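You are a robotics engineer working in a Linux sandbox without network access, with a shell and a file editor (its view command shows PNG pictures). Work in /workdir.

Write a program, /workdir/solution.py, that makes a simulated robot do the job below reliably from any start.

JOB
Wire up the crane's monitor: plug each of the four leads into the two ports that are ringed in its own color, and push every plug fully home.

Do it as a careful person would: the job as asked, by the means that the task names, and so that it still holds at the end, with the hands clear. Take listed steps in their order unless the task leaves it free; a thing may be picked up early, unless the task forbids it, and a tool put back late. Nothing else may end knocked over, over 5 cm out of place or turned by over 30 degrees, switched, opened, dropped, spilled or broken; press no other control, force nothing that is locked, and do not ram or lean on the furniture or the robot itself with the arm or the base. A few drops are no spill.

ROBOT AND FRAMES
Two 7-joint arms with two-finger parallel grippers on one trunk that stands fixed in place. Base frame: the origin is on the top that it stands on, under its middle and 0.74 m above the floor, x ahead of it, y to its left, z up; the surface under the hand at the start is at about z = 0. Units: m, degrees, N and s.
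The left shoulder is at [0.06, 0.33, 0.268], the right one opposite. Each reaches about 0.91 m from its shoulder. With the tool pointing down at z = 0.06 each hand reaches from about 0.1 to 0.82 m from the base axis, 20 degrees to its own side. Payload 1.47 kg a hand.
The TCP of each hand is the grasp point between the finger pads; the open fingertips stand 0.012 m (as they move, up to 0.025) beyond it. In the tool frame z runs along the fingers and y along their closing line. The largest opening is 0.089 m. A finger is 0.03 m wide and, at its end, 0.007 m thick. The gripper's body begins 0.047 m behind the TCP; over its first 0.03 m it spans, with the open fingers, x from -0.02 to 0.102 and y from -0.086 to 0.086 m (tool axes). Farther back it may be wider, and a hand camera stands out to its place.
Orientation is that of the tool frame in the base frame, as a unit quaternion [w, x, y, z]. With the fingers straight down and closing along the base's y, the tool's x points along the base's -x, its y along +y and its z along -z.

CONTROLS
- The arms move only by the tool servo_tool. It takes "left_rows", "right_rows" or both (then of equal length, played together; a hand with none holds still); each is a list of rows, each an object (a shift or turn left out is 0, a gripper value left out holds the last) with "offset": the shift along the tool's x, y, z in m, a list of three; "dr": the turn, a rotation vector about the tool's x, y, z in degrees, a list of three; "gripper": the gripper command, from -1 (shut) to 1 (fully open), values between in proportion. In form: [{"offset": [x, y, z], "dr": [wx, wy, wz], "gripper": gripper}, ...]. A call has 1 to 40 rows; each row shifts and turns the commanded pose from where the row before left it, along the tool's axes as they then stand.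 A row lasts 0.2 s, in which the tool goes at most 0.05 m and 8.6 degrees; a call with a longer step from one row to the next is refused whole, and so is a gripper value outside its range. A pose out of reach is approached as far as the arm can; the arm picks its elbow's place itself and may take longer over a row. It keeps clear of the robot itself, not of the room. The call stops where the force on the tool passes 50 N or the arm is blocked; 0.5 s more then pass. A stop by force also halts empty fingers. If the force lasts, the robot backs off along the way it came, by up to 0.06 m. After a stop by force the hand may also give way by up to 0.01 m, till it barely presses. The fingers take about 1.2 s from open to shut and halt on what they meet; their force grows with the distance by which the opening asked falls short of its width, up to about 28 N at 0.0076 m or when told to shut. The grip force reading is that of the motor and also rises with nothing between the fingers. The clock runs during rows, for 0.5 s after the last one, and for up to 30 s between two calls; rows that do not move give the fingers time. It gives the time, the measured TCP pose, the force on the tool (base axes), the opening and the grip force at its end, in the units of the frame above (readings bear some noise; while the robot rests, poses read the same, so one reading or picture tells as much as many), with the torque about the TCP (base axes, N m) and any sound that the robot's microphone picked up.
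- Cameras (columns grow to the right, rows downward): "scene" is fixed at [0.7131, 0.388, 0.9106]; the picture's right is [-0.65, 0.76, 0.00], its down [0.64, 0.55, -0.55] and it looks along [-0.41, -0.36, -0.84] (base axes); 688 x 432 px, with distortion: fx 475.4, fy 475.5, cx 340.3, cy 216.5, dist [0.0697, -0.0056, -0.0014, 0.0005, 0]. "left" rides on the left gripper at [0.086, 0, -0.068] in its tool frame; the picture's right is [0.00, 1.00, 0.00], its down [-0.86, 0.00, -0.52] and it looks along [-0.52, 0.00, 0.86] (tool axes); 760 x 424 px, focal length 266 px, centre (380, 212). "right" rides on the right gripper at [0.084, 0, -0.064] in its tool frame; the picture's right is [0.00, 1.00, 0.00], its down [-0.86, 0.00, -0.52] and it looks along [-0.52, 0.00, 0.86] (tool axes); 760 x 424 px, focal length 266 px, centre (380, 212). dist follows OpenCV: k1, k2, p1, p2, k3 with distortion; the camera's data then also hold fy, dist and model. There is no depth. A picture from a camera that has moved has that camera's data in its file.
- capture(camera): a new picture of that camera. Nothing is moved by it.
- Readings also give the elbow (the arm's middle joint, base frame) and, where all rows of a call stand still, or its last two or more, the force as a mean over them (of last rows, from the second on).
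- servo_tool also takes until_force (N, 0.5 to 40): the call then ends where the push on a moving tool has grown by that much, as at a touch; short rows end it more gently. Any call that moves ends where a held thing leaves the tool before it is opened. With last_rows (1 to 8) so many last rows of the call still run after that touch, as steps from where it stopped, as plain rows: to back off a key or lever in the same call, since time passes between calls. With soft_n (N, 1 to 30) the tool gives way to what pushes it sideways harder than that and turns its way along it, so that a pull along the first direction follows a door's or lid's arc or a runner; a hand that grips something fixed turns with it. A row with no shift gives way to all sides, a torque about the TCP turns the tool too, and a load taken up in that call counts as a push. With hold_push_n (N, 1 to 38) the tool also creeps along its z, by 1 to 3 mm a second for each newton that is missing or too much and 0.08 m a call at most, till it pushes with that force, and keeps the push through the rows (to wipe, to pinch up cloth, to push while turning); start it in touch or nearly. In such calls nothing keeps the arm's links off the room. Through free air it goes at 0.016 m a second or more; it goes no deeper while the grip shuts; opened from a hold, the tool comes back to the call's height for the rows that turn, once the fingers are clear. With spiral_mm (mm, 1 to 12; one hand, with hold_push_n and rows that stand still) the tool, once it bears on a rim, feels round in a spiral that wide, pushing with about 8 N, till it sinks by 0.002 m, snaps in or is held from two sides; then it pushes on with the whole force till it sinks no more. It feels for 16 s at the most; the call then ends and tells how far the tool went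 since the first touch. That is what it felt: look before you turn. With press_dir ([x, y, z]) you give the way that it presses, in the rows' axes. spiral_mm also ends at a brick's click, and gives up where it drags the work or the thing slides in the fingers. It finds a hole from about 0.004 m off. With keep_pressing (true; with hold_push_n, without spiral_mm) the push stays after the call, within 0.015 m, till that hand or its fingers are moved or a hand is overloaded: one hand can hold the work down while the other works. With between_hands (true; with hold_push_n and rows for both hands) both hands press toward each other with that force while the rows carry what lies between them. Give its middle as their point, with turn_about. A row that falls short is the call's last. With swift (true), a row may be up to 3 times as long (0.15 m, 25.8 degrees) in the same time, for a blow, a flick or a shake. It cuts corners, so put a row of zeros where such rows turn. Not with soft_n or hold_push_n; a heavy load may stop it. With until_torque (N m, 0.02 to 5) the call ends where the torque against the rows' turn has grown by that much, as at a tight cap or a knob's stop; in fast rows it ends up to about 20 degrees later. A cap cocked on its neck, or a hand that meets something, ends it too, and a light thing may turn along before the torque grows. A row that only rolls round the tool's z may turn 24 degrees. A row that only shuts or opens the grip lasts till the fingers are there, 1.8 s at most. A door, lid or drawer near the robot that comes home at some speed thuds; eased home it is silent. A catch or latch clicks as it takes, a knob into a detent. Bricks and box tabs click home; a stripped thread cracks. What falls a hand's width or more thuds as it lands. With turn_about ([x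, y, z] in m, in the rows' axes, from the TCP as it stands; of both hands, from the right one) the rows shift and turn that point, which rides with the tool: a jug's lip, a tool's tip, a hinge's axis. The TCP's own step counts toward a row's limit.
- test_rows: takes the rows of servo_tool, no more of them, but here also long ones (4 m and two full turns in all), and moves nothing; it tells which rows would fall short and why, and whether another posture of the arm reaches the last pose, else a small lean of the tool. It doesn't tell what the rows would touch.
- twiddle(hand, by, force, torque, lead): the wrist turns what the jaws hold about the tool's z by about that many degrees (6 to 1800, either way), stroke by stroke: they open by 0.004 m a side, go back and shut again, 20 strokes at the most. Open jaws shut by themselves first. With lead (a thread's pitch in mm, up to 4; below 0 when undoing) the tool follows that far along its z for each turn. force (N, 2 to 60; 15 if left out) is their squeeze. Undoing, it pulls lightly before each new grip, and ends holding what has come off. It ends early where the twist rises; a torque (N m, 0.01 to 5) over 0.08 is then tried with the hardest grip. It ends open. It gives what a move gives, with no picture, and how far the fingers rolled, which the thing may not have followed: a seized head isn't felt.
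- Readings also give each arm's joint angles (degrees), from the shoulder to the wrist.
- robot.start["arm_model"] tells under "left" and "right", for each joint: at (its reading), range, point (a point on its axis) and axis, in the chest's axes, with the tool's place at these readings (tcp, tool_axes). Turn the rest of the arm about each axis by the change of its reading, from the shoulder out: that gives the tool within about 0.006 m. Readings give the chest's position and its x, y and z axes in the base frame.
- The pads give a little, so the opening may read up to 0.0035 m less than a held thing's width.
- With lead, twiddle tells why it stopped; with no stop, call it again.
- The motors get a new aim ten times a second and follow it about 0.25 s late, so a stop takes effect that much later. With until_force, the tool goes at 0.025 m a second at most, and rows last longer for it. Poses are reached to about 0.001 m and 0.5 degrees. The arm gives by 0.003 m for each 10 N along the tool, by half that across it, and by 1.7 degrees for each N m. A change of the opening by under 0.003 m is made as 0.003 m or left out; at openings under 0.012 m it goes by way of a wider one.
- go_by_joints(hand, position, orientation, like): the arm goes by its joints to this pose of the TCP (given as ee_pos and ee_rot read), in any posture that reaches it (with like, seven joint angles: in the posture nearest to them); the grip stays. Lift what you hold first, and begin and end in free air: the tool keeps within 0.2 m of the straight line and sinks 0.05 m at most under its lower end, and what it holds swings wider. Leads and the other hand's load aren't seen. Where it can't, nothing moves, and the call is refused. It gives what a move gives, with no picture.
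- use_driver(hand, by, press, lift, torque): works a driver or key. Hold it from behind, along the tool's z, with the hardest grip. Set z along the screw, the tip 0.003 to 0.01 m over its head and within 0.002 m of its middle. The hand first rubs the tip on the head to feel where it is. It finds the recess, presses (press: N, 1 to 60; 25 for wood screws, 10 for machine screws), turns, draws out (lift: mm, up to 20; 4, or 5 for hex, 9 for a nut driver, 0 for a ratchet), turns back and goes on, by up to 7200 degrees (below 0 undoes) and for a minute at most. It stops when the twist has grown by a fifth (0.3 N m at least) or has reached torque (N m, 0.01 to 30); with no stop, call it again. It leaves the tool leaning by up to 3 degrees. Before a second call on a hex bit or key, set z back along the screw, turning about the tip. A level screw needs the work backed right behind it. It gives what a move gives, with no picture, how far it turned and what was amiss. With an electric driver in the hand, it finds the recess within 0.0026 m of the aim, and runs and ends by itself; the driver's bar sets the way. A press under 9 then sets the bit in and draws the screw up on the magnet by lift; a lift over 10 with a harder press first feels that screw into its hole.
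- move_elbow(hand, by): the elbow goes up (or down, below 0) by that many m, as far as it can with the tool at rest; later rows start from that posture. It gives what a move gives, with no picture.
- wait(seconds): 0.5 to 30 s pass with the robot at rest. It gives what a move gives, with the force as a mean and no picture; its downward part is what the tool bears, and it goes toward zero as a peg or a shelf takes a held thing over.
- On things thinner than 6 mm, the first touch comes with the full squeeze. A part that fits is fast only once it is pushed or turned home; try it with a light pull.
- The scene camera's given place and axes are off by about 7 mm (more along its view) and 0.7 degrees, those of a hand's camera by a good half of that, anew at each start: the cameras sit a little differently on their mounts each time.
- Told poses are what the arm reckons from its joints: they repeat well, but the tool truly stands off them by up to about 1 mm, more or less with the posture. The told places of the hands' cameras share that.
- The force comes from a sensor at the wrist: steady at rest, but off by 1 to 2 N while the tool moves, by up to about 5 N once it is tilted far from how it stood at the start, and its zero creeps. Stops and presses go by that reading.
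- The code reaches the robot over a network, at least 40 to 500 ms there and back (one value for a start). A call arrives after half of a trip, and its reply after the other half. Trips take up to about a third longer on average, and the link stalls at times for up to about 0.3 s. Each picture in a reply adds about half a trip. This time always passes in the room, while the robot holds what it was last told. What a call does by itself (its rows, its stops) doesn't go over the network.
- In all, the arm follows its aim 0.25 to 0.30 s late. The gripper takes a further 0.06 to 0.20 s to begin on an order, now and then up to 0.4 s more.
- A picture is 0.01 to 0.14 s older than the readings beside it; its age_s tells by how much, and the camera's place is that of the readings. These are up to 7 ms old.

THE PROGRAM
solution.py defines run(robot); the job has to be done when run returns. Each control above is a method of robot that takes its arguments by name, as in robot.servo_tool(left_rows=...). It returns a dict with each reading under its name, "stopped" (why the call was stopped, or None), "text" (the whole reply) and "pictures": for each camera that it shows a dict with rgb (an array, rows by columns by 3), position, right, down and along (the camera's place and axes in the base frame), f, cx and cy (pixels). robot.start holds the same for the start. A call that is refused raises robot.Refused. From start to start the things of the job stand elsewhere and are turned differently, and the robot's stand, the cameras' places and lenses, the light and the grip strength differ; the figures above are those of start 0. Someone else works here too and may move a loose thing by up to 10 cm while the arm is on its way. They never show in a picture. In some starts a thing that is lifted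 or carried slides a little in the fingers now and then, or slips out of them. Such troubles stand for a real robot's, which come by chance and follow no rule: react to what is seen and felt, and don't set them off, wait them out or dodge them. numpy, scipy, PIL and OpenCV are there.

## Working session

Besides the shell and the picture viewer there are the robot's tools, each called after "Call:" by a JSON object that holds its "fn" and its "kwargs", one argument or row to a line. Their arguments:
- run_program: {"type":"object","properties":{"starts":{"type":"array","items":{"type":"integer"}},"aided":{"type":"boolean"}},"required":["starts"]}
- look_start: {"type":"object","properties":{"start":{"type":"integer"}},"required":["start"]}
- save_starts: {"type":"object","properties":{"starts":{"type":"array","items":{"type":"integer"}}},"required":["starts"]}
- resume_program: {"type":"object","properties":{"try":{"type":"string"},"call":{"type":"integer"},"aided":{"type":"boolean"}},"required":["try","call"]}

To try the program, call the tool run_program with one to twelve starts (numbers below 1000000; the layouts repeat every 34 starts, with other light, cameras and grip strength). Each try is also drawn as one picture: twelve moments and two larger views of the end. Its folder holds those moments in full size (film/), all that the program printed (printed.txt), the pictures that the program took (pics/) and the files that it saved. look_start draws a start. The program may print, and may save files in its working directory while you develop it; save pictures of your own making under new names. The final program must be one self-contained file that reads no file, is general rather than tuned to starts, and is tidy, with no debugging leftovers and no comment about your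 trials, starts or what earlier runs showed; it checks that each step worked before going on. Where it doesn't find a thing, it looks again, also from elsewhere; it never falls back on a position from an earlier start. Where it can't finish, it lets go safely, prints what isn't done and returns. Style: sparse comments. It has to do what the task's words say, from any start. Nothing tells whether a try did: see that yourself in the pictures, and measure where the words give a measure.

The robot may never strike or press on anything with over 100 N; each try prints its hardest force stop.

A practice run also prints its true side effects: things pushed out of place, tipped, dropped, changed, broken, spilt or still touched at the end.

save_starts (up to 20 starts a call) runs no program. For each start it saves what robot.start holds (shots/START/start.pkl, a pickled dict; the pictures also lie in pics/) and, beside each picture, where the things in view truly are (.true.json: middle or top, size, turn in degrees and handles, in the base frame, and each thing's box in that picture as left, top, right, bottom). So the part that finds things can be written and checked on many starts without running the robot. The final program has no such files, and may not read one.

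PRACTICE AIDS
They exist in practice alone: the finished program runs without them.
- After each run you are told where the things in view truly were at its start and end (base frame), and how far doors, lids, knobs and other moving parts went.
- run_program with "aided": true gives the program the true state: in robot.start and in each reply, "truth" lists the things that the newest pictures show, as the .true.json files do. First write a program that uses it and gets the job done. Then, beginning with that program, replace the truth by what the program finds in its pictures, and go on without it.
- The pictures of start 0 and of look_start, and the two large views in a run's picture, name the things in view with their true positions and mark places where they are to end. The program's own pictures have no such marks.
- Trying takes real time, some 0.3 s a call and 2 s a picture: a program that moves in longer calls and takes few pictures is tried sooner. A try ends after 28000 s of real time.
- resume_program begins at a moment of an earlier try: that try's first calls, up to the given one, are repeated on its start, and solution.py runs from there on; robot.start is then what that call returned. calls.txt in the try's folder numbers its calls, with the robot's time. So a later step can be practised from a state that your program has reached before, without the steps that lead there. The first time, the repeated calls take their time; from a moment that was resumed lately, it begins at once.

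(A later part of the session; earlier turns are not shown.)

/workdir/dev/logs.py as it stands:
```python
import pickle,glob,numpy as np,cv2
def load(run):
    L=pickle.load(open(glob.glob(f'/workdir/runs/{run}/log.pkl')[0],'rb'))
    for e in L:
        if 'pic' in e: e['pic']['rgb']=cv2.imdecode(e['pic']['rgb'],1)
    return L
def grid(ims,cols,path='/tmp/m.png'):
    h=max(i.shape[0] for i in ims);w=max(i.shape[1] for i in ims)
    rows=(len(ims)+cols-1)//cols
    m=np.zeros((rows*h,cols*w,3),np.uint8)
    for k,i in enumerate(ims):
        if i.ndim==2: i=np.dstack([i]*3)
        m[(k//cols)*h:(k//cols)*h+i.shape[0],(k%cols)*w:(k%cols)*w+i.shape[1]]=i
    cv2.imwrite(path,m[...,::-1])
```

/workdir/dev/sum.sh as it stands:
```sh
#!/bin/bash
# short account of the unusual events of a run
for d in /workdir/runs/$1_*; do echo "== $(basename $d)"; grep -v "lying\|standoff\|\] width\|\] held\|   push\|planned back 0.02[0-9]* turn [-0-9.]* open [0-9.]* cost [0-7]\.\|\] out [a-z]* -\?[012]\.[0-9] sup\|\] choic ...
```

Call:
{"fn": "run_program", "kwargs": {
  "starts": [238015,374011,408012,442014,476016,510018]
}}

```text
start 238015: the program ran to its end; ended at 923 s after 548 calls; force stops 0; side effects: none; picture: runs/021_start238015/film.png
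truly, at the start (base frame, m): yellow lead middle [0.198, 0.18, 0.004]; yellow plug middle [0.285, 0.258, 0.007], turned -68.0 degrees; yellow plug middle [0.31, 0.178, 0.006], turned -68.0 degrees; red lead middle [0.234, 0.138, 0.002]; red plug middle [0.391, 0.198, 0.006], turned -113.0 degrees; red plug middle [0.302, -0.015, 0.006], turned -111.0 degrees; blue lead middle [0.3, -0.128, 0.003]; blue plug middle [0.399, -0.063, 0.006], turned -79.0 degrees; blue plug middle [0.416, -0.151, 0.006], turned -79.0 degrees; green lead middle [0.216, -0.203, 0.003]; green plug middle [0.295, -0.119, 0.007], turned -62.0 degrees; green plug middle [0.332, -0.189, 0.006], turned -63.0 degrees
truly, at the end (base frame, m): yellow lead middle [0.332, 0.225, 0.023]; yellow plug middle [0.435, 0.28, 0.045], turned -91.0 degrees; yellow plug middle [0.435, 0.165, 0.044], turned -90.0 degrees; red lead middle [0.346, 0.167, 0.016]; red plug middle [0.435, 0.35, 0.045], turned -91.0 degrees; red plug middle [0.435, -0.015, 0.045], turned -91.0 degrees; blue lead middle [0.335, 0.02, 0.021]; blue plug middle [0.435, 0.105, 0.045], turned -90.0 degrees; blue plug middle [0.434, -0.075, 0.045], turned -90.0 degrees; green lead middle [0.334, -0.21, 0.023]; green plug middle [0.437, -0.135, 0.045], turned -91.0 degrees; green plug middle [0.437, -0.275, 0.045], turned -91.0 degrees
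FILLED 8 sure 8 failed 2 calls 432 pics 118

start 374011: the program ran to its end; ended at 1007 s after 492 calls; force stops 0; side effects: none; picture: runs/021_start374011/film.png
truly, at the start (base frame, m): yellow lead middle [0.307, 0.201, 0.003]; yellow plug middle [0.4, 0.267, 0.006], turned -75.0 degrees; yellow plug middle [0.421, 0.19, 0.006], turned -75.0 degrees; red lead middle [0.254, 0.027, 0.002]; red plug middle [0.354, 0.149, 0.006], turned -79.0 degrees; red plug middle [0.397, -0.077, 0.006], turned -79.0 degrees; blue lead middle [0.254, -0.203, 0.003]; blue plug middle [0.32, -0.104, 0.006], turned -56.0 degrees; blue plug middle [0.37, -0.179, 0.006], turned -56.0 degrees; green lead middle [0.319, -0.36, 0.003]; green plug middle [0.419, -0.301, 0.006], turned -79.0 degrees; green plug middle [0.434, -0.379, 0.006], turned -79.0 degrees
truly, at the end (base frame, m): yellow lead middle [0.332, 0.225, 0.022]; yellow plug middle [0.435, 0.28, 0.045], turned -90.0 degrees; yellow plug middle [0.435, 0.165, 0.045], turned -90.0 degrees; red lead middle [0.343, 0.171, 0.027]; red plug middle [0.435, -0.015, 0.045], turned -90.0 degrees; blue lead middle [0.333, 0.015, 0.023]; blue plug middle [0.435, 0.105, 0.045], turned -90.0 degrees; blue plug middle [0.434, -0.075, 0.045], turned -90.0 degrees; green lead middle [0.334, -0.204, 0.023]; green plug middle [0.437, -0.135, 0.045], turned -90.0 degrees; green plug middle [0.437, -0.275, 0.045], turned -90.0 degrees
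FILLED 8 sure 8 failed 1 calls 386 pics 108

start 408012: the program ran to its end; ended at 1518 s after 873 calls; force stops 0; side effects: none; picture: runs/021_start408012/film.png
truly, at the start (base frame, m): yellow lead middle [0.297, 0.347, 0.003]; yellow plug middle [0.405, 0.382, 0.006], turned -92.0 degrees; yellow plug middle [0.402, 0.303, 0.006], turned -92.0 degrees; red lead middle [0.221, 0.12, 0.003]; red plug middle [0.376, 0.185, 0.006], turned -111.0 degrees; red plug middle [0.295, -0.031, 0.007], turned -111.0 degrees; blue lead middle [0.275, -0.058, 0.003]; blue plug middle [0.393, -0.069, 0.006], turned -117.0 degrees; blue plug middle [0.352, -0.149, 0.006], turned -117.0 degrees; green lead middle [0.285, -0.277, 0.003]; green plug middle [0.382, -0.214, 0.006], turned -77.0 degrees; green plug middle [0.4, -0.292, 0.006], turned -77.0 degrees
truly, at the end (base frame, m): yellow lead middle [0.333, 0.224, 0.021]; yellow plug middle [0.435, 0.28, 0.045], turned -91.0 degrees; yellow plug middle [0.435, 0.165, 0.045], turned -90.0 degrees; red lead middle [0.346, 0.163, 0.022]; red plug middle [0.435, 0.35, 0.045], turned -91.0 degrees; red plug middle [0.435, -0.015, 0.045], turned -90.0 degrees; blue lead middle [0.362, 0.047, 0.032]; blue plug middle [0.434, -0.075, 0.045], turned -90.0 degrees; blue plug middle [0.434, 0.105, 0.045], turned -90.0 degrees; green lead middle [0.334, -0.206, 0.024]; green plug middle [0.437, -0.135, 0.045], turned -90.0 degrees; green plug middle [0.437, -0.275, 0.045], turned -90.0 degrees
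FILLED 8 sure 8 failed 7 calls 699 pics 176

start 442014: the program ran to its end; ended at 840 s after 496 calls; force stops 0; side effects: none; picture: runs/021_start442014/film.png
truly, at the start (base frame, m): yellow lead middle [0.3, 0.336, 0.003]; yellow plug middle [0.412, 0.358, 0.006], turned -99.0 degrees; yellow plug middle [0.399, 0.279, 0.006], turned -99.0 degrees; red lead middle [0.243, 0.136, 0.002]; red plug middle [0.376, 0.237, 0.006], turned -96.0 degrees; red plug middle [0.352, 0.009, 0.006], turned -96.0 degrees; blue lead middle [0.279, -0.115, 0.003]; blue plug middle [0.383, -0.059, 0.006], turned -81.0 degrees; blue plug middle [0.396, -0.148, 0.006], turned -85.0 degrees; green lead middle [0.299, -0.229, 0.003]; green plug middle [0.413, -0.257, 0.006], turned -125.0 degrees; green plug middle [0.366, -0.322, 0.006], turned -125.0 degrees
truly, at the end (base frame, m): yellow lead middle [0.332, 0.222, 0.022]; yellow plug middle [0.435, 0.28, 0.045], turned -90.0 degrees; yellow plug middle [0.435, 0.165, 0.045], turned -90.0 degrees; red lead middle [0.344, 0.168, 0.021]; red plug middle [0.435, 0.35, 0.044], turned -90.0 degrees; red plug middle [0.435, -0.015, 0.045], turned -90.0 degrees; blue lead middle [0.333, 0.015, 0.022]; blue plug middle [0.435, 0.105, 0.045], turned -90.0 degrees; blue plug middle [0.435, -0.075, 0.045], turned -90.0 degrees; green lead middle [0.334, -0.204, 0.023]; green plug middle [0.437, -0.135, 0.045], turned -90.0 degrees; green plug middle [0.437, -0.275, 0.045], turned -90.0 degrees
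FILLED 8 sure 8 failed 1 calls 389 pics 109

start 476016: the program ran to its end; ended at 1059 s after 511 calls; force stops 0; side effects: none; picture: runs/021_start476016/film.png
truly, at the start (base frame, m): yellow lead middle [0.285, 0.395, 0.003]; yellow plug middle [0.398, 0.38, 0.006], turned -118.0 degrees; yellow plug middle [0.361, 0.31, 0.006], turned -118.0 degrees; red lead middle [0.198, 0.131, 0.002]; red plug middle [0.362, 0.166, 0.006], turned -121.0 degrees; red plug middle [0.242, -0.031, 0.006], turned -121.0 degrees; blue lead middle [0.259, -0.103, 0.003]; blue plug middle [0.377, -0.085, 0.006], turned -103.0 degrees; blue plug middle [0.356, -0.172, 0.006], turned -103.0 degrees; green lead middle [0.279, -0.293, 0.003]; green plug middle [0.37, -0.22, 0.006], turned -71.0 degrees; green plug middle [0.396, -0.295, 0.006], turned -71.0 degrees
truly, at the end (base frame, m): yellow lead middle [0.333, 0.217, 0.023]; yellow plug middle [0.435, 0.28, 0.045], turned -91.0 degrees; yellow plug middle [0.435, 0.165, 0.045], turned -90.0 degrees; red lead middle [0.343, 0.166, 0.023]; red plug middle [0.435, 0.35, 0.045], turned -90.0 degrees; red plug middle [0.435, -0.015, 0.045], turned -90.0 degrees; blue lead middle [0.333, 0.015, 0.022]; blue plug middle [0.435, 0.105, 0.045], turned -90.0 degrees; blue plug middle [0.434, -0.075, 0.045], turned -90.0 degrees; green lead middle [0.334, -0.204, 0.023]; green plug middle [0.437, -0.135, 0.045], turned -90.0 degrees; green plug middle [0.437, -0.275, 0.045], turned -90.0 degrees
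FILLED 8 sure 8 failed 2 calls 398 pics 115

start 510018: the program ran to its end; ended at 847 s after 487 calls; force stops 0; side effects: none; picture: runs/021_start510018/film.png
truly, at the start (base frame, m): yellow lead middle [0.219, 0.391, 0.003]; yellow plug middle [0.332, 0.405, 0.006], turned -104.0 degrees; yellow plug middle [0.313, 0.327, 0.006], turned -104.0 degrees; red lead middle [0.25, 0.16, 0.002]; red plug middle [0.384, 0.26, 0.006], turned -96.0 degrees; red plug middle [0.358, 0.032, 0.006], turned -96.0 degrees; blue lead middle [0.241, -0.116, 0.003]; blue plug middle [0.339, -0.048, 0.006], turned -78.0 degrees; blue plug middle [0.359, -0.136, 0.006], turned -78.0 degrees; green lead middle [0.307, -0.295, 0.003]; green plug middle [0.396, -0.22, 0.006], turned -70.0 degrees; green plug middle [0.423, -0.296, 0.006], turned -70.0 degrees
truly, at the end (base frame, m): yellow lead middle [0.332, 0.272, 0.022]; yellow plug middle [0.435, 0.33, 0.044], turned -91.0 degrees; yellow plug middle [0.435, 0.215, 0.045], turned -90.0 degrees; red lead middle [0.344, 0.217, 0.021]; red plug middle [0.435, 0.4, 0.045], turned -90.0 degrees; red plug middle [0.435, 0.035, 0.045], turned -90.0 degrees; blue lead middle [0.333, 0.065, 0.022]; blue plug middle [0.435, 0.155, 0.045], turned -90.0 degrees; blue plug middle [0.434, -0.025, 0.045], turned -90.0 degrees; green lead middle [0.334, -0.155, 0.023]; green plug middle [0.437, -0.085, 0.045], turned -90.0 degrees; green plug middle [0.437, -0.225, 0.045], turned -90.0 degrees
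FILLED 8 sure 8 failed 1 calls 380 pics 109
```

```bash
cd /workdir; dev/sum.sh 021 170
```

```text
== 021_start238015
   POSTURE right [33.8, -59.8, -35.0, 143.5, -29.7, 90.7, -166.2]
   STOP right [411.5, -144.0, 26.1] {} stopped in row 9 (right hand): the held thing left the tool; the commanded pose is now the measured one [-0.1, 0.1, 0.1]
[102/48] slipped 0.0211 at [389.6, -75.9, 69.4]
[102/48] lay ([332.4, -195.9, 0.0], (0.0)) at [389.6, -75.9, 69.4]
[145/61] -> r green -0.05 port -0.135 ASIDE
[156/63] lay ([257.4, -149.5, 0.0], (0.0)) at [318.3, -69.5, 40.8]
   POSTURE right [62.3, -80.1, -41.4, 140.0, -44.0, 110.0, -144.7]
   POSTURE right [59.0, -77.7, -41.7, 140.3, -42.6, 107.5, -147.3]
   POSTURE right [61.5, -79.1, -41.9, 139.7, -43.5, 109.4, -145.4]
[330/108] out yellow 3.7 sup 0.86
== 021_start374011
[259/90] planned back 0.061 turn 0.00 open 0.032 cost 14.1
[266/90] lay ([293.0, -279.9, 0.0], (0.0)) at [387.7, -319.9, 39.9]
   POSTURE right [60.5, -79.3, -41.7, 140.5, -43.4, 108.7, -146.0]
   SHORT left [429.0, 105.3, 64.9] [4.0, 2.6, -1.6] 1 [66.1, 11.7, -34.9, 135.8, 11.4, 35.2, -156.9] []
== 021_start408012
   RESET left [[20.5, -53.3, -28.1, 144.6, -22.2, 85.3, -175.3]]
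[61/35] -> l red 0.18 port 0.350 ASIDE
[71/37] lay ([282.7, 347.1, 0.0], (0.0)) at [369.3, 187.1, 39.9]
[134/54] spiral [-4.8, 0.2, -9.0] False None
[145/55] out blue 8.7 sup 0.34
   SHORT left [429.0, 105.2, 50.5] [4.2, -1.6, 3.4] 0 [61.5, 12.6, -29.6, 136.1, 11.5, 32.7, -157.4] []
[157/56] out blue 7.9 sup 0.14
[234/79] planned back 0.026 turn -0.35 open 0.042 cost 9.6
[288/92] out blue 6.0 sup 0.05
[291/92] state empty at [427.2, -75.2, 55.1]
[331/107] planned back 0.021 turn 0.00 open 0.024 cost 19.6
[339/109] lay ([332.7, 352.7, 0.0], (0.0)) at [334.8, 292.7, 43.4]
[430/122] state empty at [429.1, 106.2, 48.8]
[463/129] planned back 0.061 turn 0.00 open 0.032 cost 14.1
[472/129] lay ([217.7, -93.0, 0.0], (0.0)) at [323.3, -113.0, 39.7]
[496/137] slipped 0.0207 at [390.2, 106.1, 68.9]
[496/137] lay ([257.7, 106.1, 0.0], (0.0)) at [390.2, 106.1, 68.9]
[511/143] planned back 0.061 turn 0.00 open 0.032 cost 15.6
[518/143] lay ([217.7, 105.1, 0.0], (0.0)) at [230.5, 65.1, 43.1]
[532/149] planned back 0.021 turn 0.00 open 0.041 cost 18.5
   STOP left [253.2, 76.3, 82.2] {'until_force': 8} stopped in row 2 (left hand): the held thing left the tool; the commanded pose is now the measured one [-0.3, 0.6, -0.
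[541/151] snag None at [253.2, 76.3, 82.2]
[552/157] planned back 0.032 turn 0.00 open 0.041 cost 24.0
[560/158] lay ([246.7, -90.2, 0.0], (0.0)) at [249.2, 69.8, 39.7]
== 021_start442014
   POSTURE left [33.2, -59.4, -34.5, 143.6, -29.2, 90.5, -166.4]
   POSTURE right [33.9, -59.3, -35.0, 143.2, -29.4, 90.9, -166.3]
   STOP right [392.2, -125.0, 25.7] {} stopped in row 6 (right hand): the held thing left the tool; the commanded pose is now the measured one [0.7, -0.2, 0.0]
[203/73] NOTHELD 24.0 table 0.5 gentle 3.0 1.3N
== 021_start476016
[29/26] -> l red 0.16 port 0.350 ASIDE
[38/28] lay ([332.0, 230.2, 0.0], (0.0)) at [355.8, 170.2, 39.5]
[242/86] -> l yellow 0.37 port 0.280 ASIDE
[253/88] lay ([332.0, 401.6, 0.0], (0.0)) at [394.6, 361.6, 39.9]
[297/102] planned back 0.021 turn 0.00 open 0.032 cost 12.1
== 021_start510018
[254/90] planned back 0.032 turn 0.35 open 0.042 cost 12.1
[262/91] lay ([319.6, -231.1, 0.0], (0.0)) at [405.4, -271.1, 39.5]
   POSTURE right [61.6, -79.4, -41.5, 140.1, -43.6, 109.3, -145.1]
[275/96] planned back 0.021 turn 0.00 open 0.032 cost 8.1
   POSTURE right [60.3, -79.0, -41.3, 140.4, -43.3, 108.6, -146.4]
```

View /workdir/runs/021_start408012/film.png

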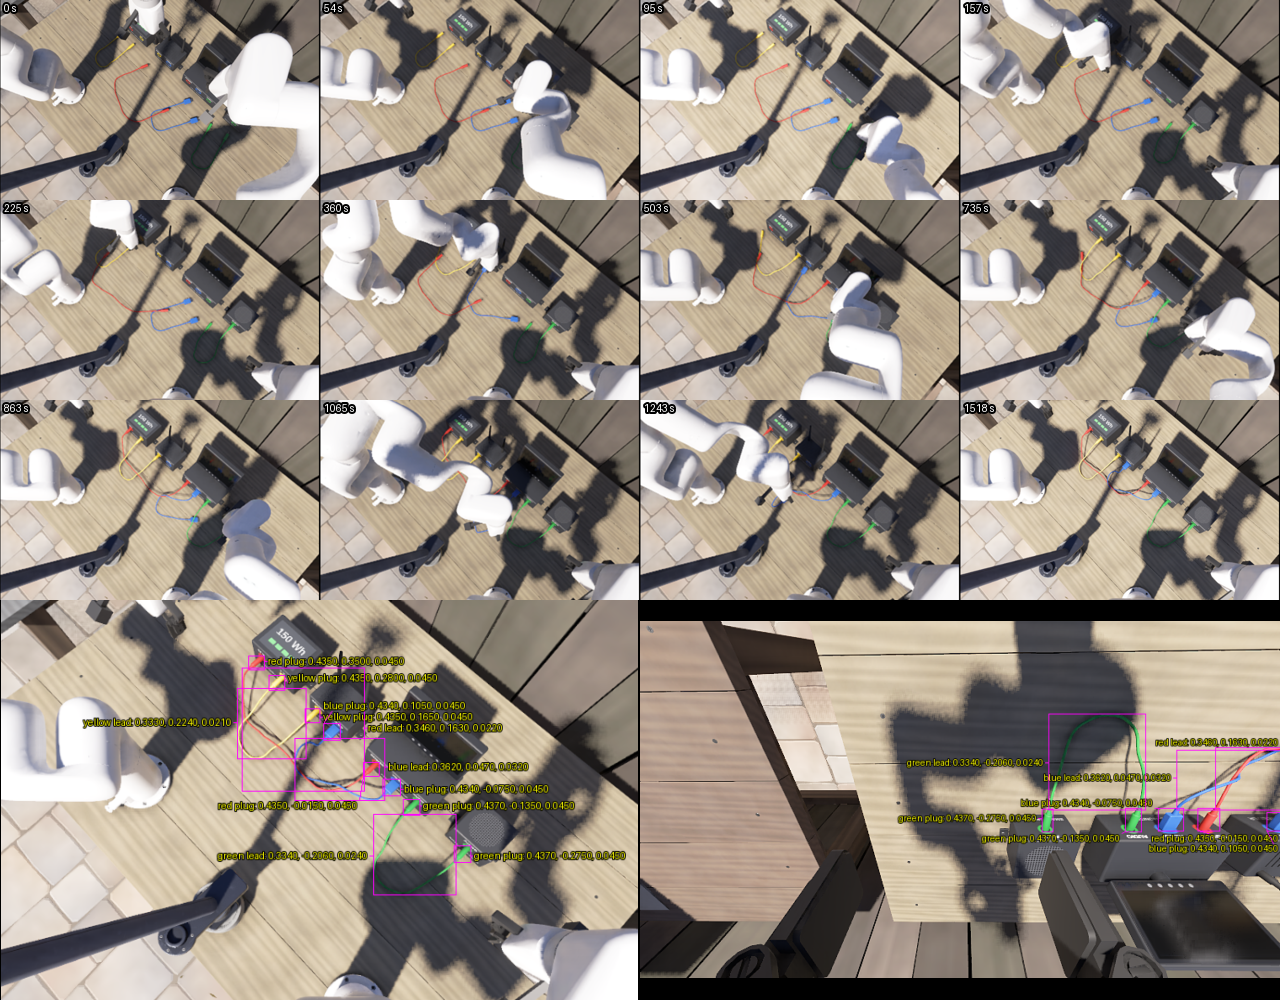

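```bash
cd /workdir; cut -c1-230 runs/021_start408012/trace.txt | sed -n 18,140p
```

```text
[86/43] lying [416.6, 302.1] yaw -2.2 sup 1.00
[91/43] width 12.1 table 0.1 gentle 0.1 0.1N
[91/44] held [20.7, 0.0, -19.6] sup 0.81
[95/45] held [20.6, 0.1, -19.6] sup 0.84
[96/45] standoff port [450.1, 164.9, 45.0] -0.2 lag [1.2, 0.1]
    push -10.1/-0 -8.8/3 -7.7/8(0,5) -5.9/10 -5.6/11 -5.3/12 -4.8/14 -0.6/11* -0.5/19 yz [-0.1  0.7]
[107/46] out yellow 0.8 sup 0.92
[114/50] choice b(0.40,-0.08,-26) y(0.43,0.39,30) r(0.30,-0.04,-40 L20) g(0.39,-0.21,5) r(0.34,0.31,11 L20) b(0.36,-0.16,-28) -> l blue -0.08 port 0.105
[116/51] planned back 0.021 turn 0.00 open 0.041 cost 0.0
[118/52] lying [406.6, -76.6] yaw -28.1 sup 0.78
[123/52] width 20.7 table 0.6 gentle -0.3 0.1N
[123/53] held [20.4, -0.0, -20.0] sup 0.88
[127/54] held [20.5, -0.3, -20.0] sup 0.68
[128/54] standoff port [450.0, 104.8, 44.9] -0.2 lag [0.9, -0.7]
    push -9.6/0 -9.4/5 -9.3/12 -9.2/14 yz [ 0.4 -1.4]
[134/54] spiral [-4.8, 0.2, -9.0] False None
    push -5.0/14 -4.3/19 -3.3/20 -1.1/21 1.6/21 4.1/22 4.2/29 4.2/32 yz [  0.3 -14.1]
[145/55] out blue 8.7 sup 0.34
   SHORT left [429.0, 105.2, 50.5] [4.2, -1.6, 3.4] 0 [61.5, 12.6, -29.6, 136.1, 11.5, 32.7, -157.4] []
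    push 3.7/6 3.9/9 3.9/15 3.9/24(2,7) 3.9/28(0,5) 3.9/30(-0,4) 3.9/31 yz [-2.5  2.1]
[157/56] out blue 7.9 sup 0.14
[165/60] choice y(0.43,0.39,38) r(0.31,0.02,-18 L16) g(0.39,-0.21,4) b(0.36,-0.16,-55) r(0.34,0.30,1 L20) -> r red 0.02 port -0.015
[166/61] planned back 0.021 turn 0.00 open 0.032 cost 0.0
[168/62] lying [311.9, 17.2] yaw -17.2 sup 1.00
[173/62] width 12.1 table 0.2 gentle 0.1 0.4N
[173/63] held [21.0, -1.7, -19.5] sup 0.62
[177/64] held [21.5, -1.0, -19.5] sup 0.71
[178/64] standoff port [447.4, -15.3, 45.0] 0.1 lag [-0.4, 0.0]
    push -9.5/0 -8.6/4 -7.0/6 -5.7/8 -4.6/13(-2,4) -4.4/14 -0.0/10* 0.1/15 0.1/18 yz [-1.2  0.6]
[189/65] out red 0.4 sup 0.90
[197/69] choice y(0.43,0.39,40) b(0.44,0.11,8) g(0.39,-0.21,6) r(0.34,0.31,27) -> r green -0.21 port -0.135
[200/70] planned back 0.021 turn 0.00 open 0.032 cost 0.0
[202/71] lying [394.0, -210.2] yaw 4.6 sup 1.00
[207/71] width 11.7 table 0.1 gentle -0.3 0.1N
[207/72] held [19.9, -1.0, -19.7] sup 0.75
[211/73] held [20.0, -1.1, -19.7] sup 0.71
[213/73] standoff port [447.6, -135.2, 44.9] 0.2 lag [0.6, 0.0]
    push -13.8/-0 -13.6/6(-1,5) -13.3/10(-1,5) -9.5/6 -6.5/6 -5.6/10 -5.1/12 -4.9/13 -0.6/9* -0.5/15 -0.4/18(-0,4) yz [-0.9  1.1]
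[226/74] out green 0.3 sup 0.90
[233/78] choice y(0.43,0.39,40) b(0.44,0.11,8) r(0.34,0.31,27) -> l yellow 0.39 port 0.280
[234/79] planned back 0.026 turn -0.35 open 0.042 cost 9.6
[236/80] lying [425.4, 388.1] yaw 39.8 sup 0.86
[241/80] width 11.7 table 0.3 gentle -0.3 7.5N
[241/81] held [26.8, -0.1, -20.0] sup 0.51
[245/82] held [28.3, -0.1, -20.0] sup 0.87
[246/82] standoff port [450.2, 279.8, 44.9] -0.2 lag [-0.3, -0.7]
    push -9.5/-0 -8.5/3 -7.0/8(0,4) -5.2/10 -4.9/11 -4.3/13 -1.2/9* 0.2/17(0,5) 0.4/19(0,4) yz [-0.3 -0.2]
[257/83] out yellow 1.0 sup 0.84
[263/87] choice b(0.44,0.11,8) r(0.35,0.31,49) -> r blue 0.11 port -0.075
[264/88] planned back 0.026 turn 0.00 open 0.041 cost 7.5
[266/89] lying [441.9, 108.2] yaw 10.5 sup 0.88
[271/89] width 20.7 table 0.3 gentle -0.3 1.2N
[271/90] held [28.3, 0.2, -20.0] sup 0.68
[275/91] held [28.7, -0.1, -20.0] sup 0.71
[276/91] standoff port [447.4, -75.3, 44.9] 0.2 lag [0.2, -0.4]
    push -5.0/-0 -1.8/-0 -1.7/5 -1.7/11 -1.6/14 -0.9/18 0.2/19 1.7/20 4.1/21(1,-4) 6.5/20(0,-6) yz [ 0.4 -8.7]
[288/92] out blue 6.0 sup 0.05
[291/92] state empty at [427.2, -75.2, 55.1]
[297/96] choice b(0.44,-0.08,-22) r(0.35,0.31,50) -> r blue -0.08 port -0.075
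[300/98] planned back 0.0235 turn 0.17 open 0.038 cost 1.9
[302/99] lying [436.3, -80.0] yaw -20.1 sup 0.97
[307/99] width 20.7 table 0.1 gentle 0.1 8.3N
[307/100] held [22.8, -0.5, -20.6] sup 0.89
[311/101] held [22.8, 0.5, -20.6] sup 0.80
[312/101] standoff port [447.4, -75.3, 44.9] 0.2 lag [-0.2, -0.3]
    push -8.4/0 -7.6/4 -6.1/8 -5.1/11 -5.1/11 -4.2/14 -0.0/10* 0.3/18(-1,5) yz [0.2 0.6]
[322/102] out blue 0.8 sup 0.88
[330/106] choice r(0.35,0.31,50) -> l red 0.31 port 0.350
[331/107] planned back 0.021 turn 0.00 open 0.024 cost 19.6
[333/108] lying [348.4, 307.9] yaw 48.4 sup 1.00
[338/108] width 12.1 table 3.3 gentle 0.1 0.3N
[338/109] held [20.6, 0.3, -23.1] sup 0.95
[339/109] lay ([332.7, 352.7, 0.0], np.float64(0.0)) at [334.8, 292.7, 43.4]
[350/113] choice r(0.36,0.36,31) -> l red 0.36 port 0.350
[352/114] planned back 0.021 turn 0.00 open 0.032 cost 0.1
[354/115] lying [357.3, 364.0] yaw 29.9 sup 1.00
[359/115] width 11.7 table 0.4 gentle -0.3 0.1N
[359/116] held [20.6, -0.4, -19.9] sup 0.60
[363/117] held [21.0, -0.0, -19.9] sup 0.84
[364/117] standoff port [450.2, 349.9, 44.9] -0.3 lag [-0.1, -0.0]
    push -9.7/0 -8.7/5 -7.4/7 -5.4/10(0,4) -4.9/11 -4.7/13 -4.6/13 -4.2/15 -0.1/10* -0.0/21(1,6) yz [-0.5  0.7]
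[376/118] out red 0.8 sup 0.95
[376/118] choice 
    push -1.9/10(-1,8) -1.7/13(0,5) -1.5/17(-1,4) -1.5/19(0,5) yz [-0.1 -0.7]
[387/119] out green -0.1 sup 0.87
    push -1.9/7(-0,4) -1.8/12(-0,5) -1.6/15 -1.6/17(0,4) yz [ 0.  -1.4]
[398/120] out green 0.8 sup 0.89
    push -2.2/6 -2.1/12(-0,4) -1.9/16(-0,4) -1.5/18 yz [ 0.1 -1.8]
[411/121] out blue 1.1 sup 0.91
    push -2.6/6 -2.5/11 -2.3/18(-2,6) yz [ 0.3 -1.9]
[423/122] out red 0.8 sup 0.87
[430/122] state empty at [429.1, 106.2, 48.8]
    push -1.2/7 -1.0/13(0,5) -0.9/18(0,6) yz [ 0.1 -1.2]
[440/123] out yellow 0.5 sup 0.97
    push -0.9/8(0,5) -0.5/13(-0,6) -0.3/15(-1,5) -0.3/15 -0.1/16 -0.1/20 yz [ 0.2 -0.8]
[452/124] out yellow 0.9 sup 0.92
[460/128] choice b(0.36,-0.16,-47) -> l blue -0.16 port 0.105
[463/129] planned back 0.061 turn 0.00 open 0.032 cost 14.1
[471/129] width 3.5 table 0.3 gentle 0.1 0.0N
[472/129] lay ([217.7, -93.0, 0.0], np.float64(0.0)) at [323.3, -113.0, 39.7]
[483/133] choice b(0.27,-0.12,-33) -> l blue -0.12 port 0.105
[485/134] planned back 0.021 turn 0.00 open 0.041 cost 0.1
[487/135] lying [272.9, -119.3] yaw -31.4 sup 0.83
[492/135] width 21.1 table 0.4 gentle 0.1 0.0N
[492/136] held [21.9, -0.0, -19.8] sup 0.82
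[496/137] held [19.3, 0.1, -19.8] sup 0.66
[496/137] slipped 0.0207 at [390.2, 106.1, 68.9]
[496/137] lay ([257.7, 106.1, 0.0], np.float64(0.0)) at [390.2, 106.1, 68.9]
[508/141] choice b(0.28,0.04,-20) -> l blue 0.04 port 0.105
[511/143] planned back 0.061 turn 0.00 open 0.032 cost 15.6
[517/143] width 3.1 table 3.9 gentle 0.5 0.1N
[518/143] lay ([217.7, 105.1, 0.0], np.float64(0.0)) at [230.5, 65.1, 43.1]
[529/147] choice b(0.27,0.07,-25) -> l blue 0.07 port 0.105
[532/149] planned back 0.021 turn 0.00 open 0.041 cost 18.5
[534/150] lying [271.9, 66.3] yaw -27.5 sup 0.78
[539/150] width 22.2 table 0.2 gentle 1.2 21.6N
[539/151] held [20.7, -0.2, -19.8] sup 0.88
   STOP left [253.2, 76.3, 82.2] {'until_force': 8} stopped in row 2 (left hand): the held thing left the tool; the commanded pose is now the measured one [-0.3, 0.6, -0.7]
[541/151] snag None at [253.2, 76.3, 82.2]
[548/155] choice b(0.28,0.07,-6) -> l blue 0.07 port 0.105
[552/157] planned back 0.032 turn 0.00 open 0.041 cost 24.0
[554/158] lying [280.9, 66.1] yaw -6.2 sup 0.89
[559/158] width 20.7 table 0.4 gentle 0.1 0.8N
```

```bash
cd /workdir; cat dev/show.py; python3 dev/show.py 021_start408012 50-57 4c
```

```text
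import sys; sys.path.insert(0,'/workdir/dev')
from logs import *
L=load(sys.argv[1]); ims=[]
for a in sys.argv[2:]:
    crop=a.endswith('c'); a=a.rstrip('c')
    for i in (range(int(a.split('-')[0]),int(a.split('-')[1])+1) if '-' in a else [int(a)]):
        e=L[i]; im=e['pic']['rgb'].copy()
        if crop: im=cv2.resize(im[150:400,280:480],None,fx=1.6,fy=1.6,interpolation=cv2.INTER_CUBIC)
        cv2.putText(im,f"{i} {e['tag']} {e['hand'][0]} {np.round(e['pos'],3)}",(3,14),0,0.45,(255,0,255)); ims.append(im)
grid(ims,2 if max(i.shape[1] for i in ims)>400 else 5)
```

```bash
cd /workdir; python3 dev/show.py 021_start408012 51-56 89-91
```

```text
(no output)
```

View /tmp/m.png

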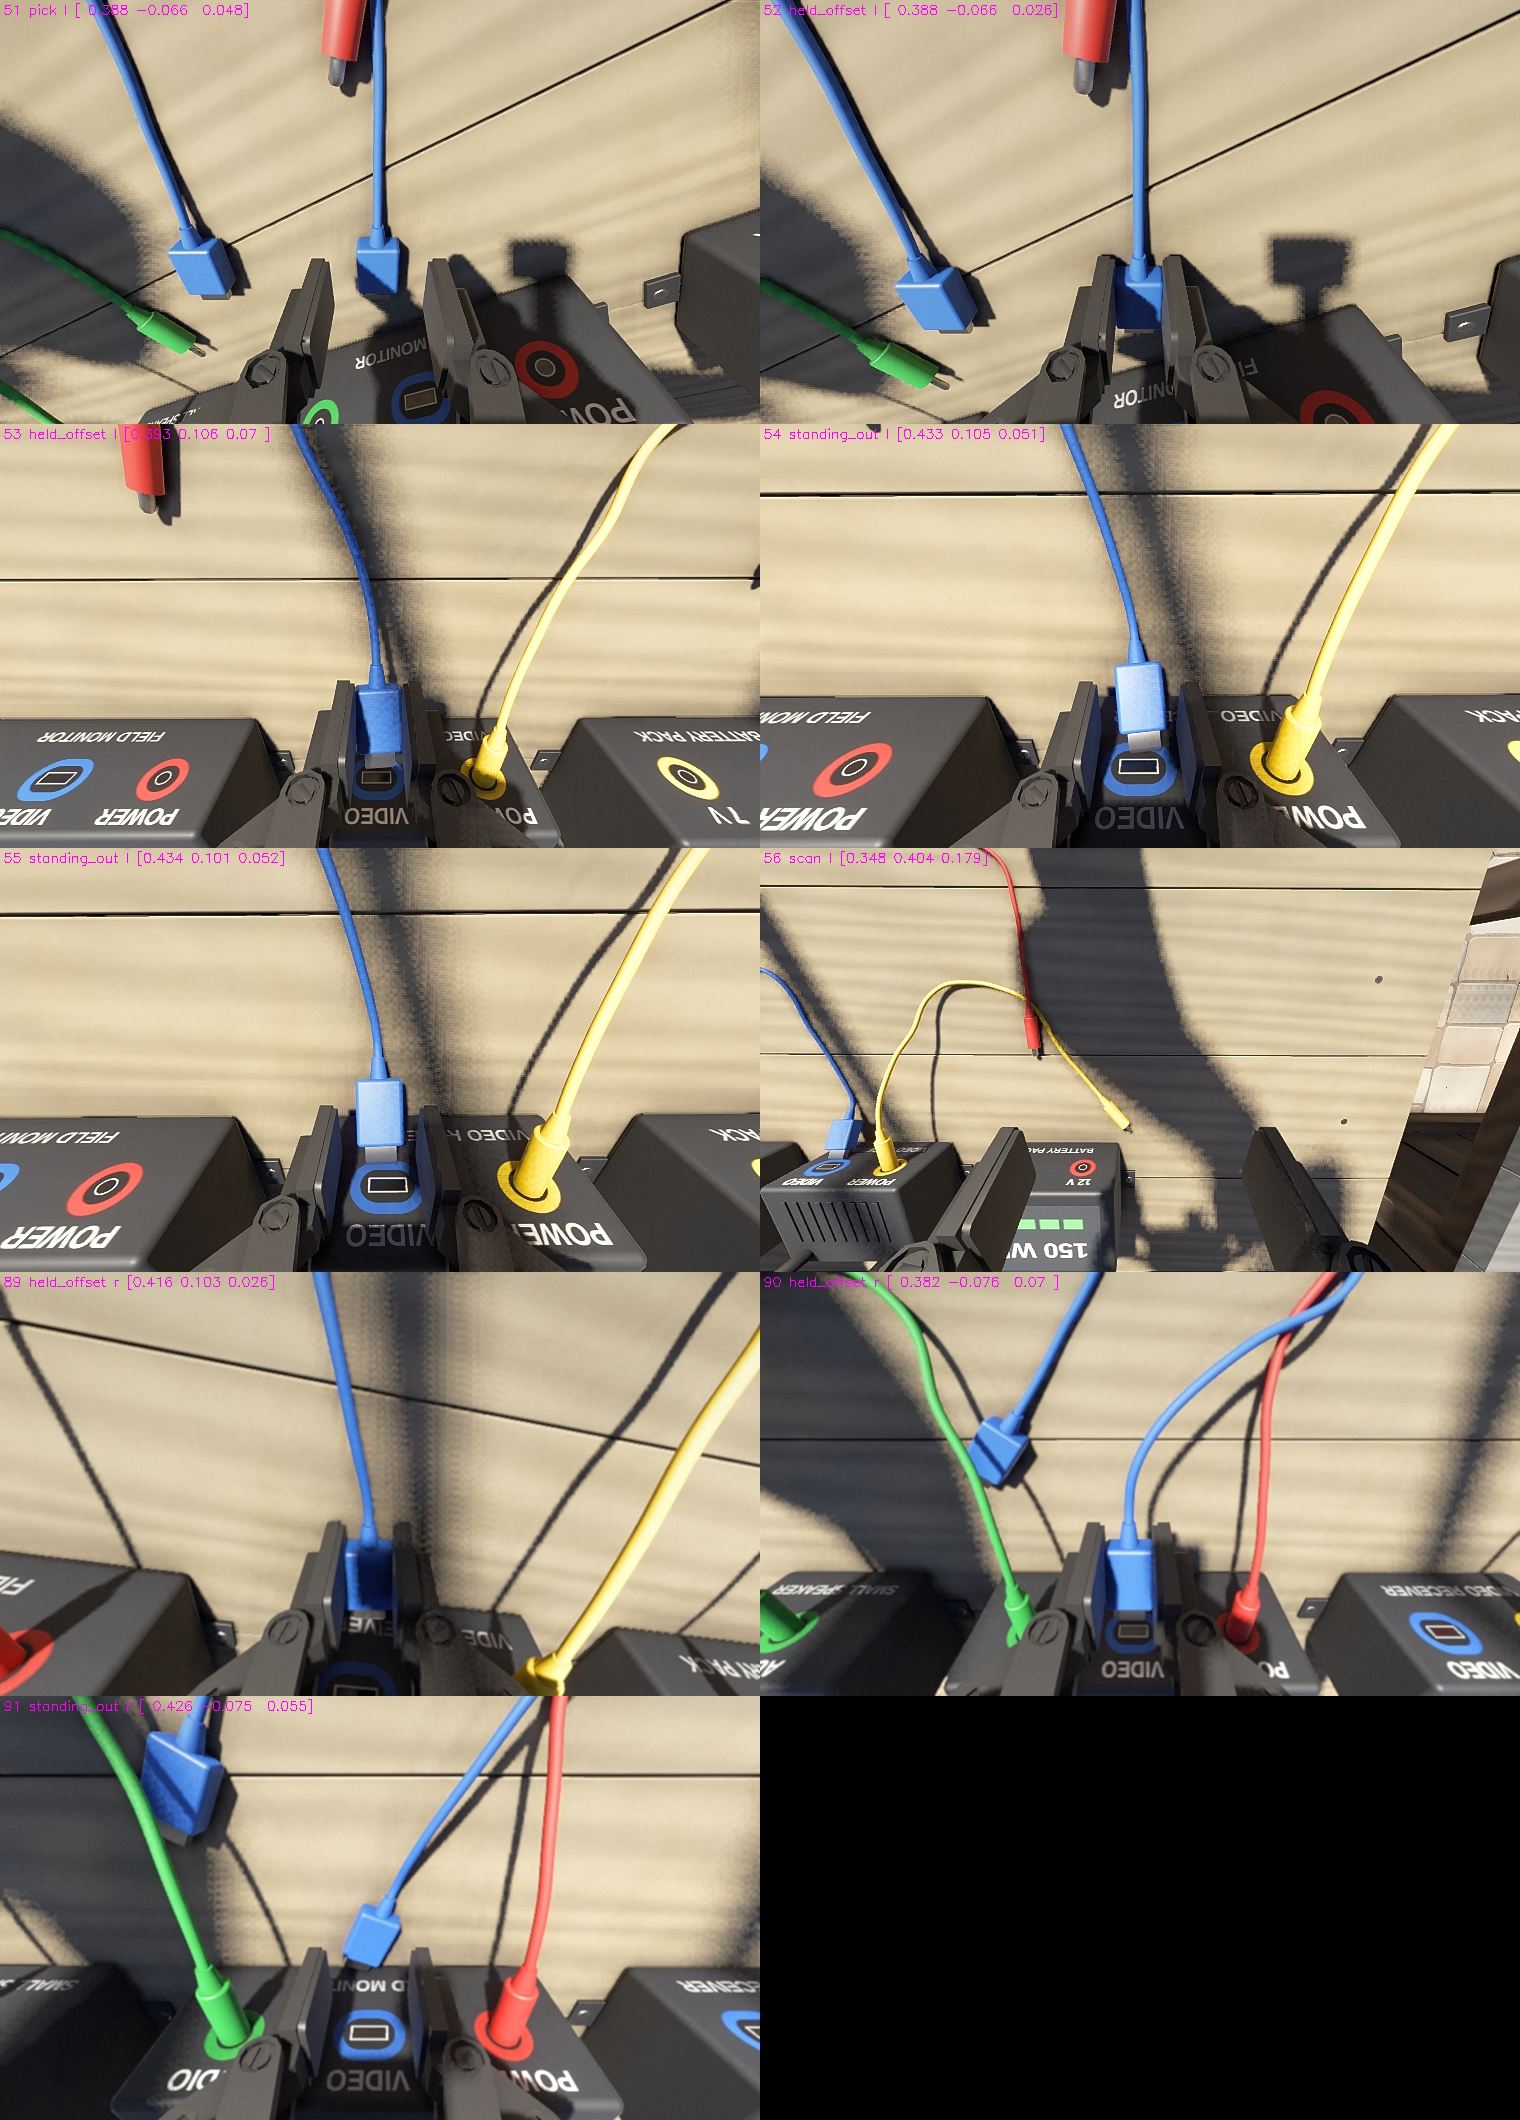

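```bash
cd /workdir; python3 dev/show.py 021_start408012 52c 53c 89c 90c 135c 136c 150c 99c 100c 43c 44c 62c 63c 115c 116c; cp /tmp/m.png /tmp/m1.png; sed -n 1,40p runs/021_start238015/trace.txt | cut -c1-200; grep -h "\] held" runs/017*/trace.txt runs/013*/trace.txt | awk '{print $NF}' | sort -n | uniq -c; cat dev/logs.py dev/env.py
```

```text
   POSTURE right [33.8, -59.8, -35.0, 143.5, -29.7, 90.7, -166.2]
[29/26] choice b(0.41,-0.06,10) y(0.32,0.18,22 L18) r(0.40,0.19,-22) r(0.32,-0.02,-21) g(0.31,-0.11,29 L15) b(0.43,-0.15,12) y(0.30,0.26,22 L14) g(0.34,-0.19,25 L21) -> l blue -0.06 port 0.105
[30/27] planned back 0.021 turn 0.00 open 0.041 cost 0.0
[32/28] lying [413.6, -60.2] yaw 10.9 sup 1.00
[37/28] width 20.8 table 0.5 gentle -0.2 0.0N
[37/29] held [20.4, -0.5, -19.6] sup 0.80
[41/30] held [20.4, -0.0, -19.6] sup 0.92
[42/30] standoff port [449.7, 104.9, 45.1] 0.2 lag [0.7, -0.1]
    push -9.7/0 -8.3/3 -7.1/6 -5.5/9 -4.9/12(1,5) -4.8/12 -4.4/13 -4.0/15 -0.1/13* -0.0/18(1,4) yz [-0.2  0.4]
[54/31] out blue 1.5 sup 0.80
[60/35] choice y(0.32,0.18,21 L18) g(0.32,-0.05,34 L20) r(0.40,0.19,-22) r(0.32,-0.02,-23) b(0.43,-0.15,-30) y(0.30,0.26,22 L15) g(0.35,-0.19,17 L20) -> r green -0.19 port -0.277
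[61/36] planned back 0.021 turn 0.00 open 0.032 cost 0.0
[63/37] lying [347.3, -186.7] yaw 17.2 sup 0.89
[68/37] width 12.1 table 0.4 gentle 0.1 0.4N
[68/38] held [20.7, -1.4, -19.6] sup 0.59
[72/39] held [21.1, -1.4, -19.6] sup 0.81
[73/39] standoff port [450.2, -276.8, 45.1] -0.2 lag [-0.1, -0.4]
    push -11.4/0 -10.0/5 -7.2/3 -5.5/9(-0,5) -5.1/9 -4.6/13(-1,4) -0.2/9* 0.2/17(1,6) yz [0.3 0.4]
[83/40] out green 0.2 sup 0.95
[89/44] choice y(0.32,0.18,22 L18) g(0.32,-0.05,35) r(0.40,0.19,-22) r(0.32,-0.02,-24) b(0.43,-0.15,-30) y(0.30,0.26,21 L14) -> r blue -0.15 port -0.075
[91/45] planned back 0.021 turn 0.35 open 0.052 cost 2.1
[93/46] lying [430.2, -153.2] yaw -28.2 sup 0.75
   STOP right [411.5, -144.0, 26.1] {} stopped in row 9 (right hand): the held thing left the tool; the commanded pose is now the measured one [-0.1, 0.1, 0.1]
[98/46] width 21.1 table 0.6 gentle 0.7 1.7N
[98/47] held [23.7, -1.3, -20.1] sup 0.48
[102/48] held [28.2, -1.5, -20.1] sup 0.60
[102/48] slipped 0.0211 at [389.6, -75.9, 69.4]
[102/48] lay ([332.4, -195.9, 0.0], np.float64(0.0)) at [389.6, -75.9, 69.4]
[113/52] choice y(0.32,0.18,22 L18) r(0.40,0.19,-22) g(0.32,-0.06,63) r(0.34,-0.02,-28) b(0.35,-0.21,-45) y(0.30,0.26,21 L14) -> r red -0.02 port -0.015
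[115/53] planned back 0.021 turn 0.00 open 0.032 cost 0.0
[117/54] lying [336.2, -21.2] yaw -26.2 sup 0.79
[122/54] width 12.1 table 0.5 gentle 0.1 0.1N
[122/55] held [21.1, -0.9, -19.8] sup 0.60
[126/56] held [20.7, -1.5, -19.8] sup 0.87
[127/56] standoff port [450.5, -16.7, 44.9] 0.1 lag [-1.0, -0.1]
    push -8.7/0 -7.3/4 -6.5/8(-1,4) -4.5/11(-2,4) -4.4/10 -3.9/13 0.3/9* 0.4/15 0.4/18 yz [0.6 0.6]
[138/57] out red 0.2 sup 0.86
[145/61] choice y(0.34,0.19,41 L24) g(0.32,-0.05,73) r(0.40,0.19,-22) y(0.29,0.26,41 L16) b(0.35,-0.17,-40) -> r green -0.05 port -0.135 ASIDE
[147/62] planned back 0.021 turn 0.00 open 0.024 cost 4.1
[150/63] lying [324.2, -47.7] yaw 72.3 sup 0.94
      4 87
      2 88
      8 89
    243 90
      7 91
      1 92
      1 93
import pickle,glob,numpy as np,cv2
def load(run):
    L=pickle.load(open(glob.glob(f'/workdir/runs/{run}/log.pkl')[0],'rb'))
    for e in L:
        if 'pic' in e: e['pic']['rgb']=cv2.imdecode(e['pic']['rgb'],1)
    return L
def grid(ims,cols,path='/tmp/m.png'):
    h=max(i.shape[0] for i in ims);w=max(i.shape[1] for i in ims)
    rows=(len(ims)+cols-1)//cols
    m=np.zeros((rows*h,cols*w,3),np.uint8)
    for k,i in enumerate(ims):
        if i.ndim==2: i=np.dstack([i]*3)
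        m[(k//cols)*h:(k//cols)*h+i.shape[0],(k%cols)*w:(k%cols)*w+i.shape[1]]=i
    cv2.imwrite(path,m[...,::-1])
import sys,glob,types,os
sys.path.insert(0,'/workdir/dev')
from logs import *
src=''.join(open(f).read() for f in sorted(glob.glob('/workdir/src/[a-y]_*.py')))
open('/tmp/sol_mod.py','w').write(src)
sys.path.insert(0,'/tmp')
from sol_mod import *
import sol_mod
RUNS=[os.path.basename(os.path.dirname(f)) for f in sorted(glob.glob('/workdir/runs/00[67]_*/log.pkl'))]
def views(run,tags=None):
    L=load(run)
    arms={e['hand']:types.SimpleNamespace(name=e['hand'],side=1 if e['hand']=='left' else -1,mount=e['mount'],ports=[Port(*p) for p in e['ports']]) for e in L if e['tag']=='mount'}
    out=[]
    for i,e in enumerate(L):
        e['i']=i
        if 'pic' in e and (tags is None or e['tag'] in tags):
            a=arms[e['hand']]; a.pos,a.axes,a.width=e['pos'],e['axes'],e['width']
            v=View(e['pic'],a); v.e=e; out.append(v)
    return out

def true_plug(v,near,color=None):
    T=[t for t in v.e['truth'] if t['name'].endswith('plug') and (color is None or t['name'].startswith(color))]
    t=min(T,key=lambda t:np.linalg.norm(np.array(t['centre'])-near)); c=t['name'].split()[0]
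    yaw=np.radians(t['yaw']+90)
    return Plug(c,np.array(t['centre'])+heading(yaw)*(0.04-PIN[c])/2,yaw,np.radians(t.get('tilt',90)-90))
def mm(v): return np.round(np.asarray(v,float)*1000,1).tolist()
def crop(v,p,size=100,z=3,text=''):
    c=v.project(p.middle)
    a=cv2.resize(cv2.getRectSubPix(v.rgb,(size,size),(float(c[0]),float(c[1]))),None,fx=z,fy=z,interpolation=cv2.INTER_CUBIC)
    for s in outline(v,p)[1]: cv2.circle(a,tuple(((s-c+size/2)*z).astype(int)),0,(255,0,255),-1)
    cv2.putText(a,text,(2,12),0,0.4,(255,0,255)); return a
```

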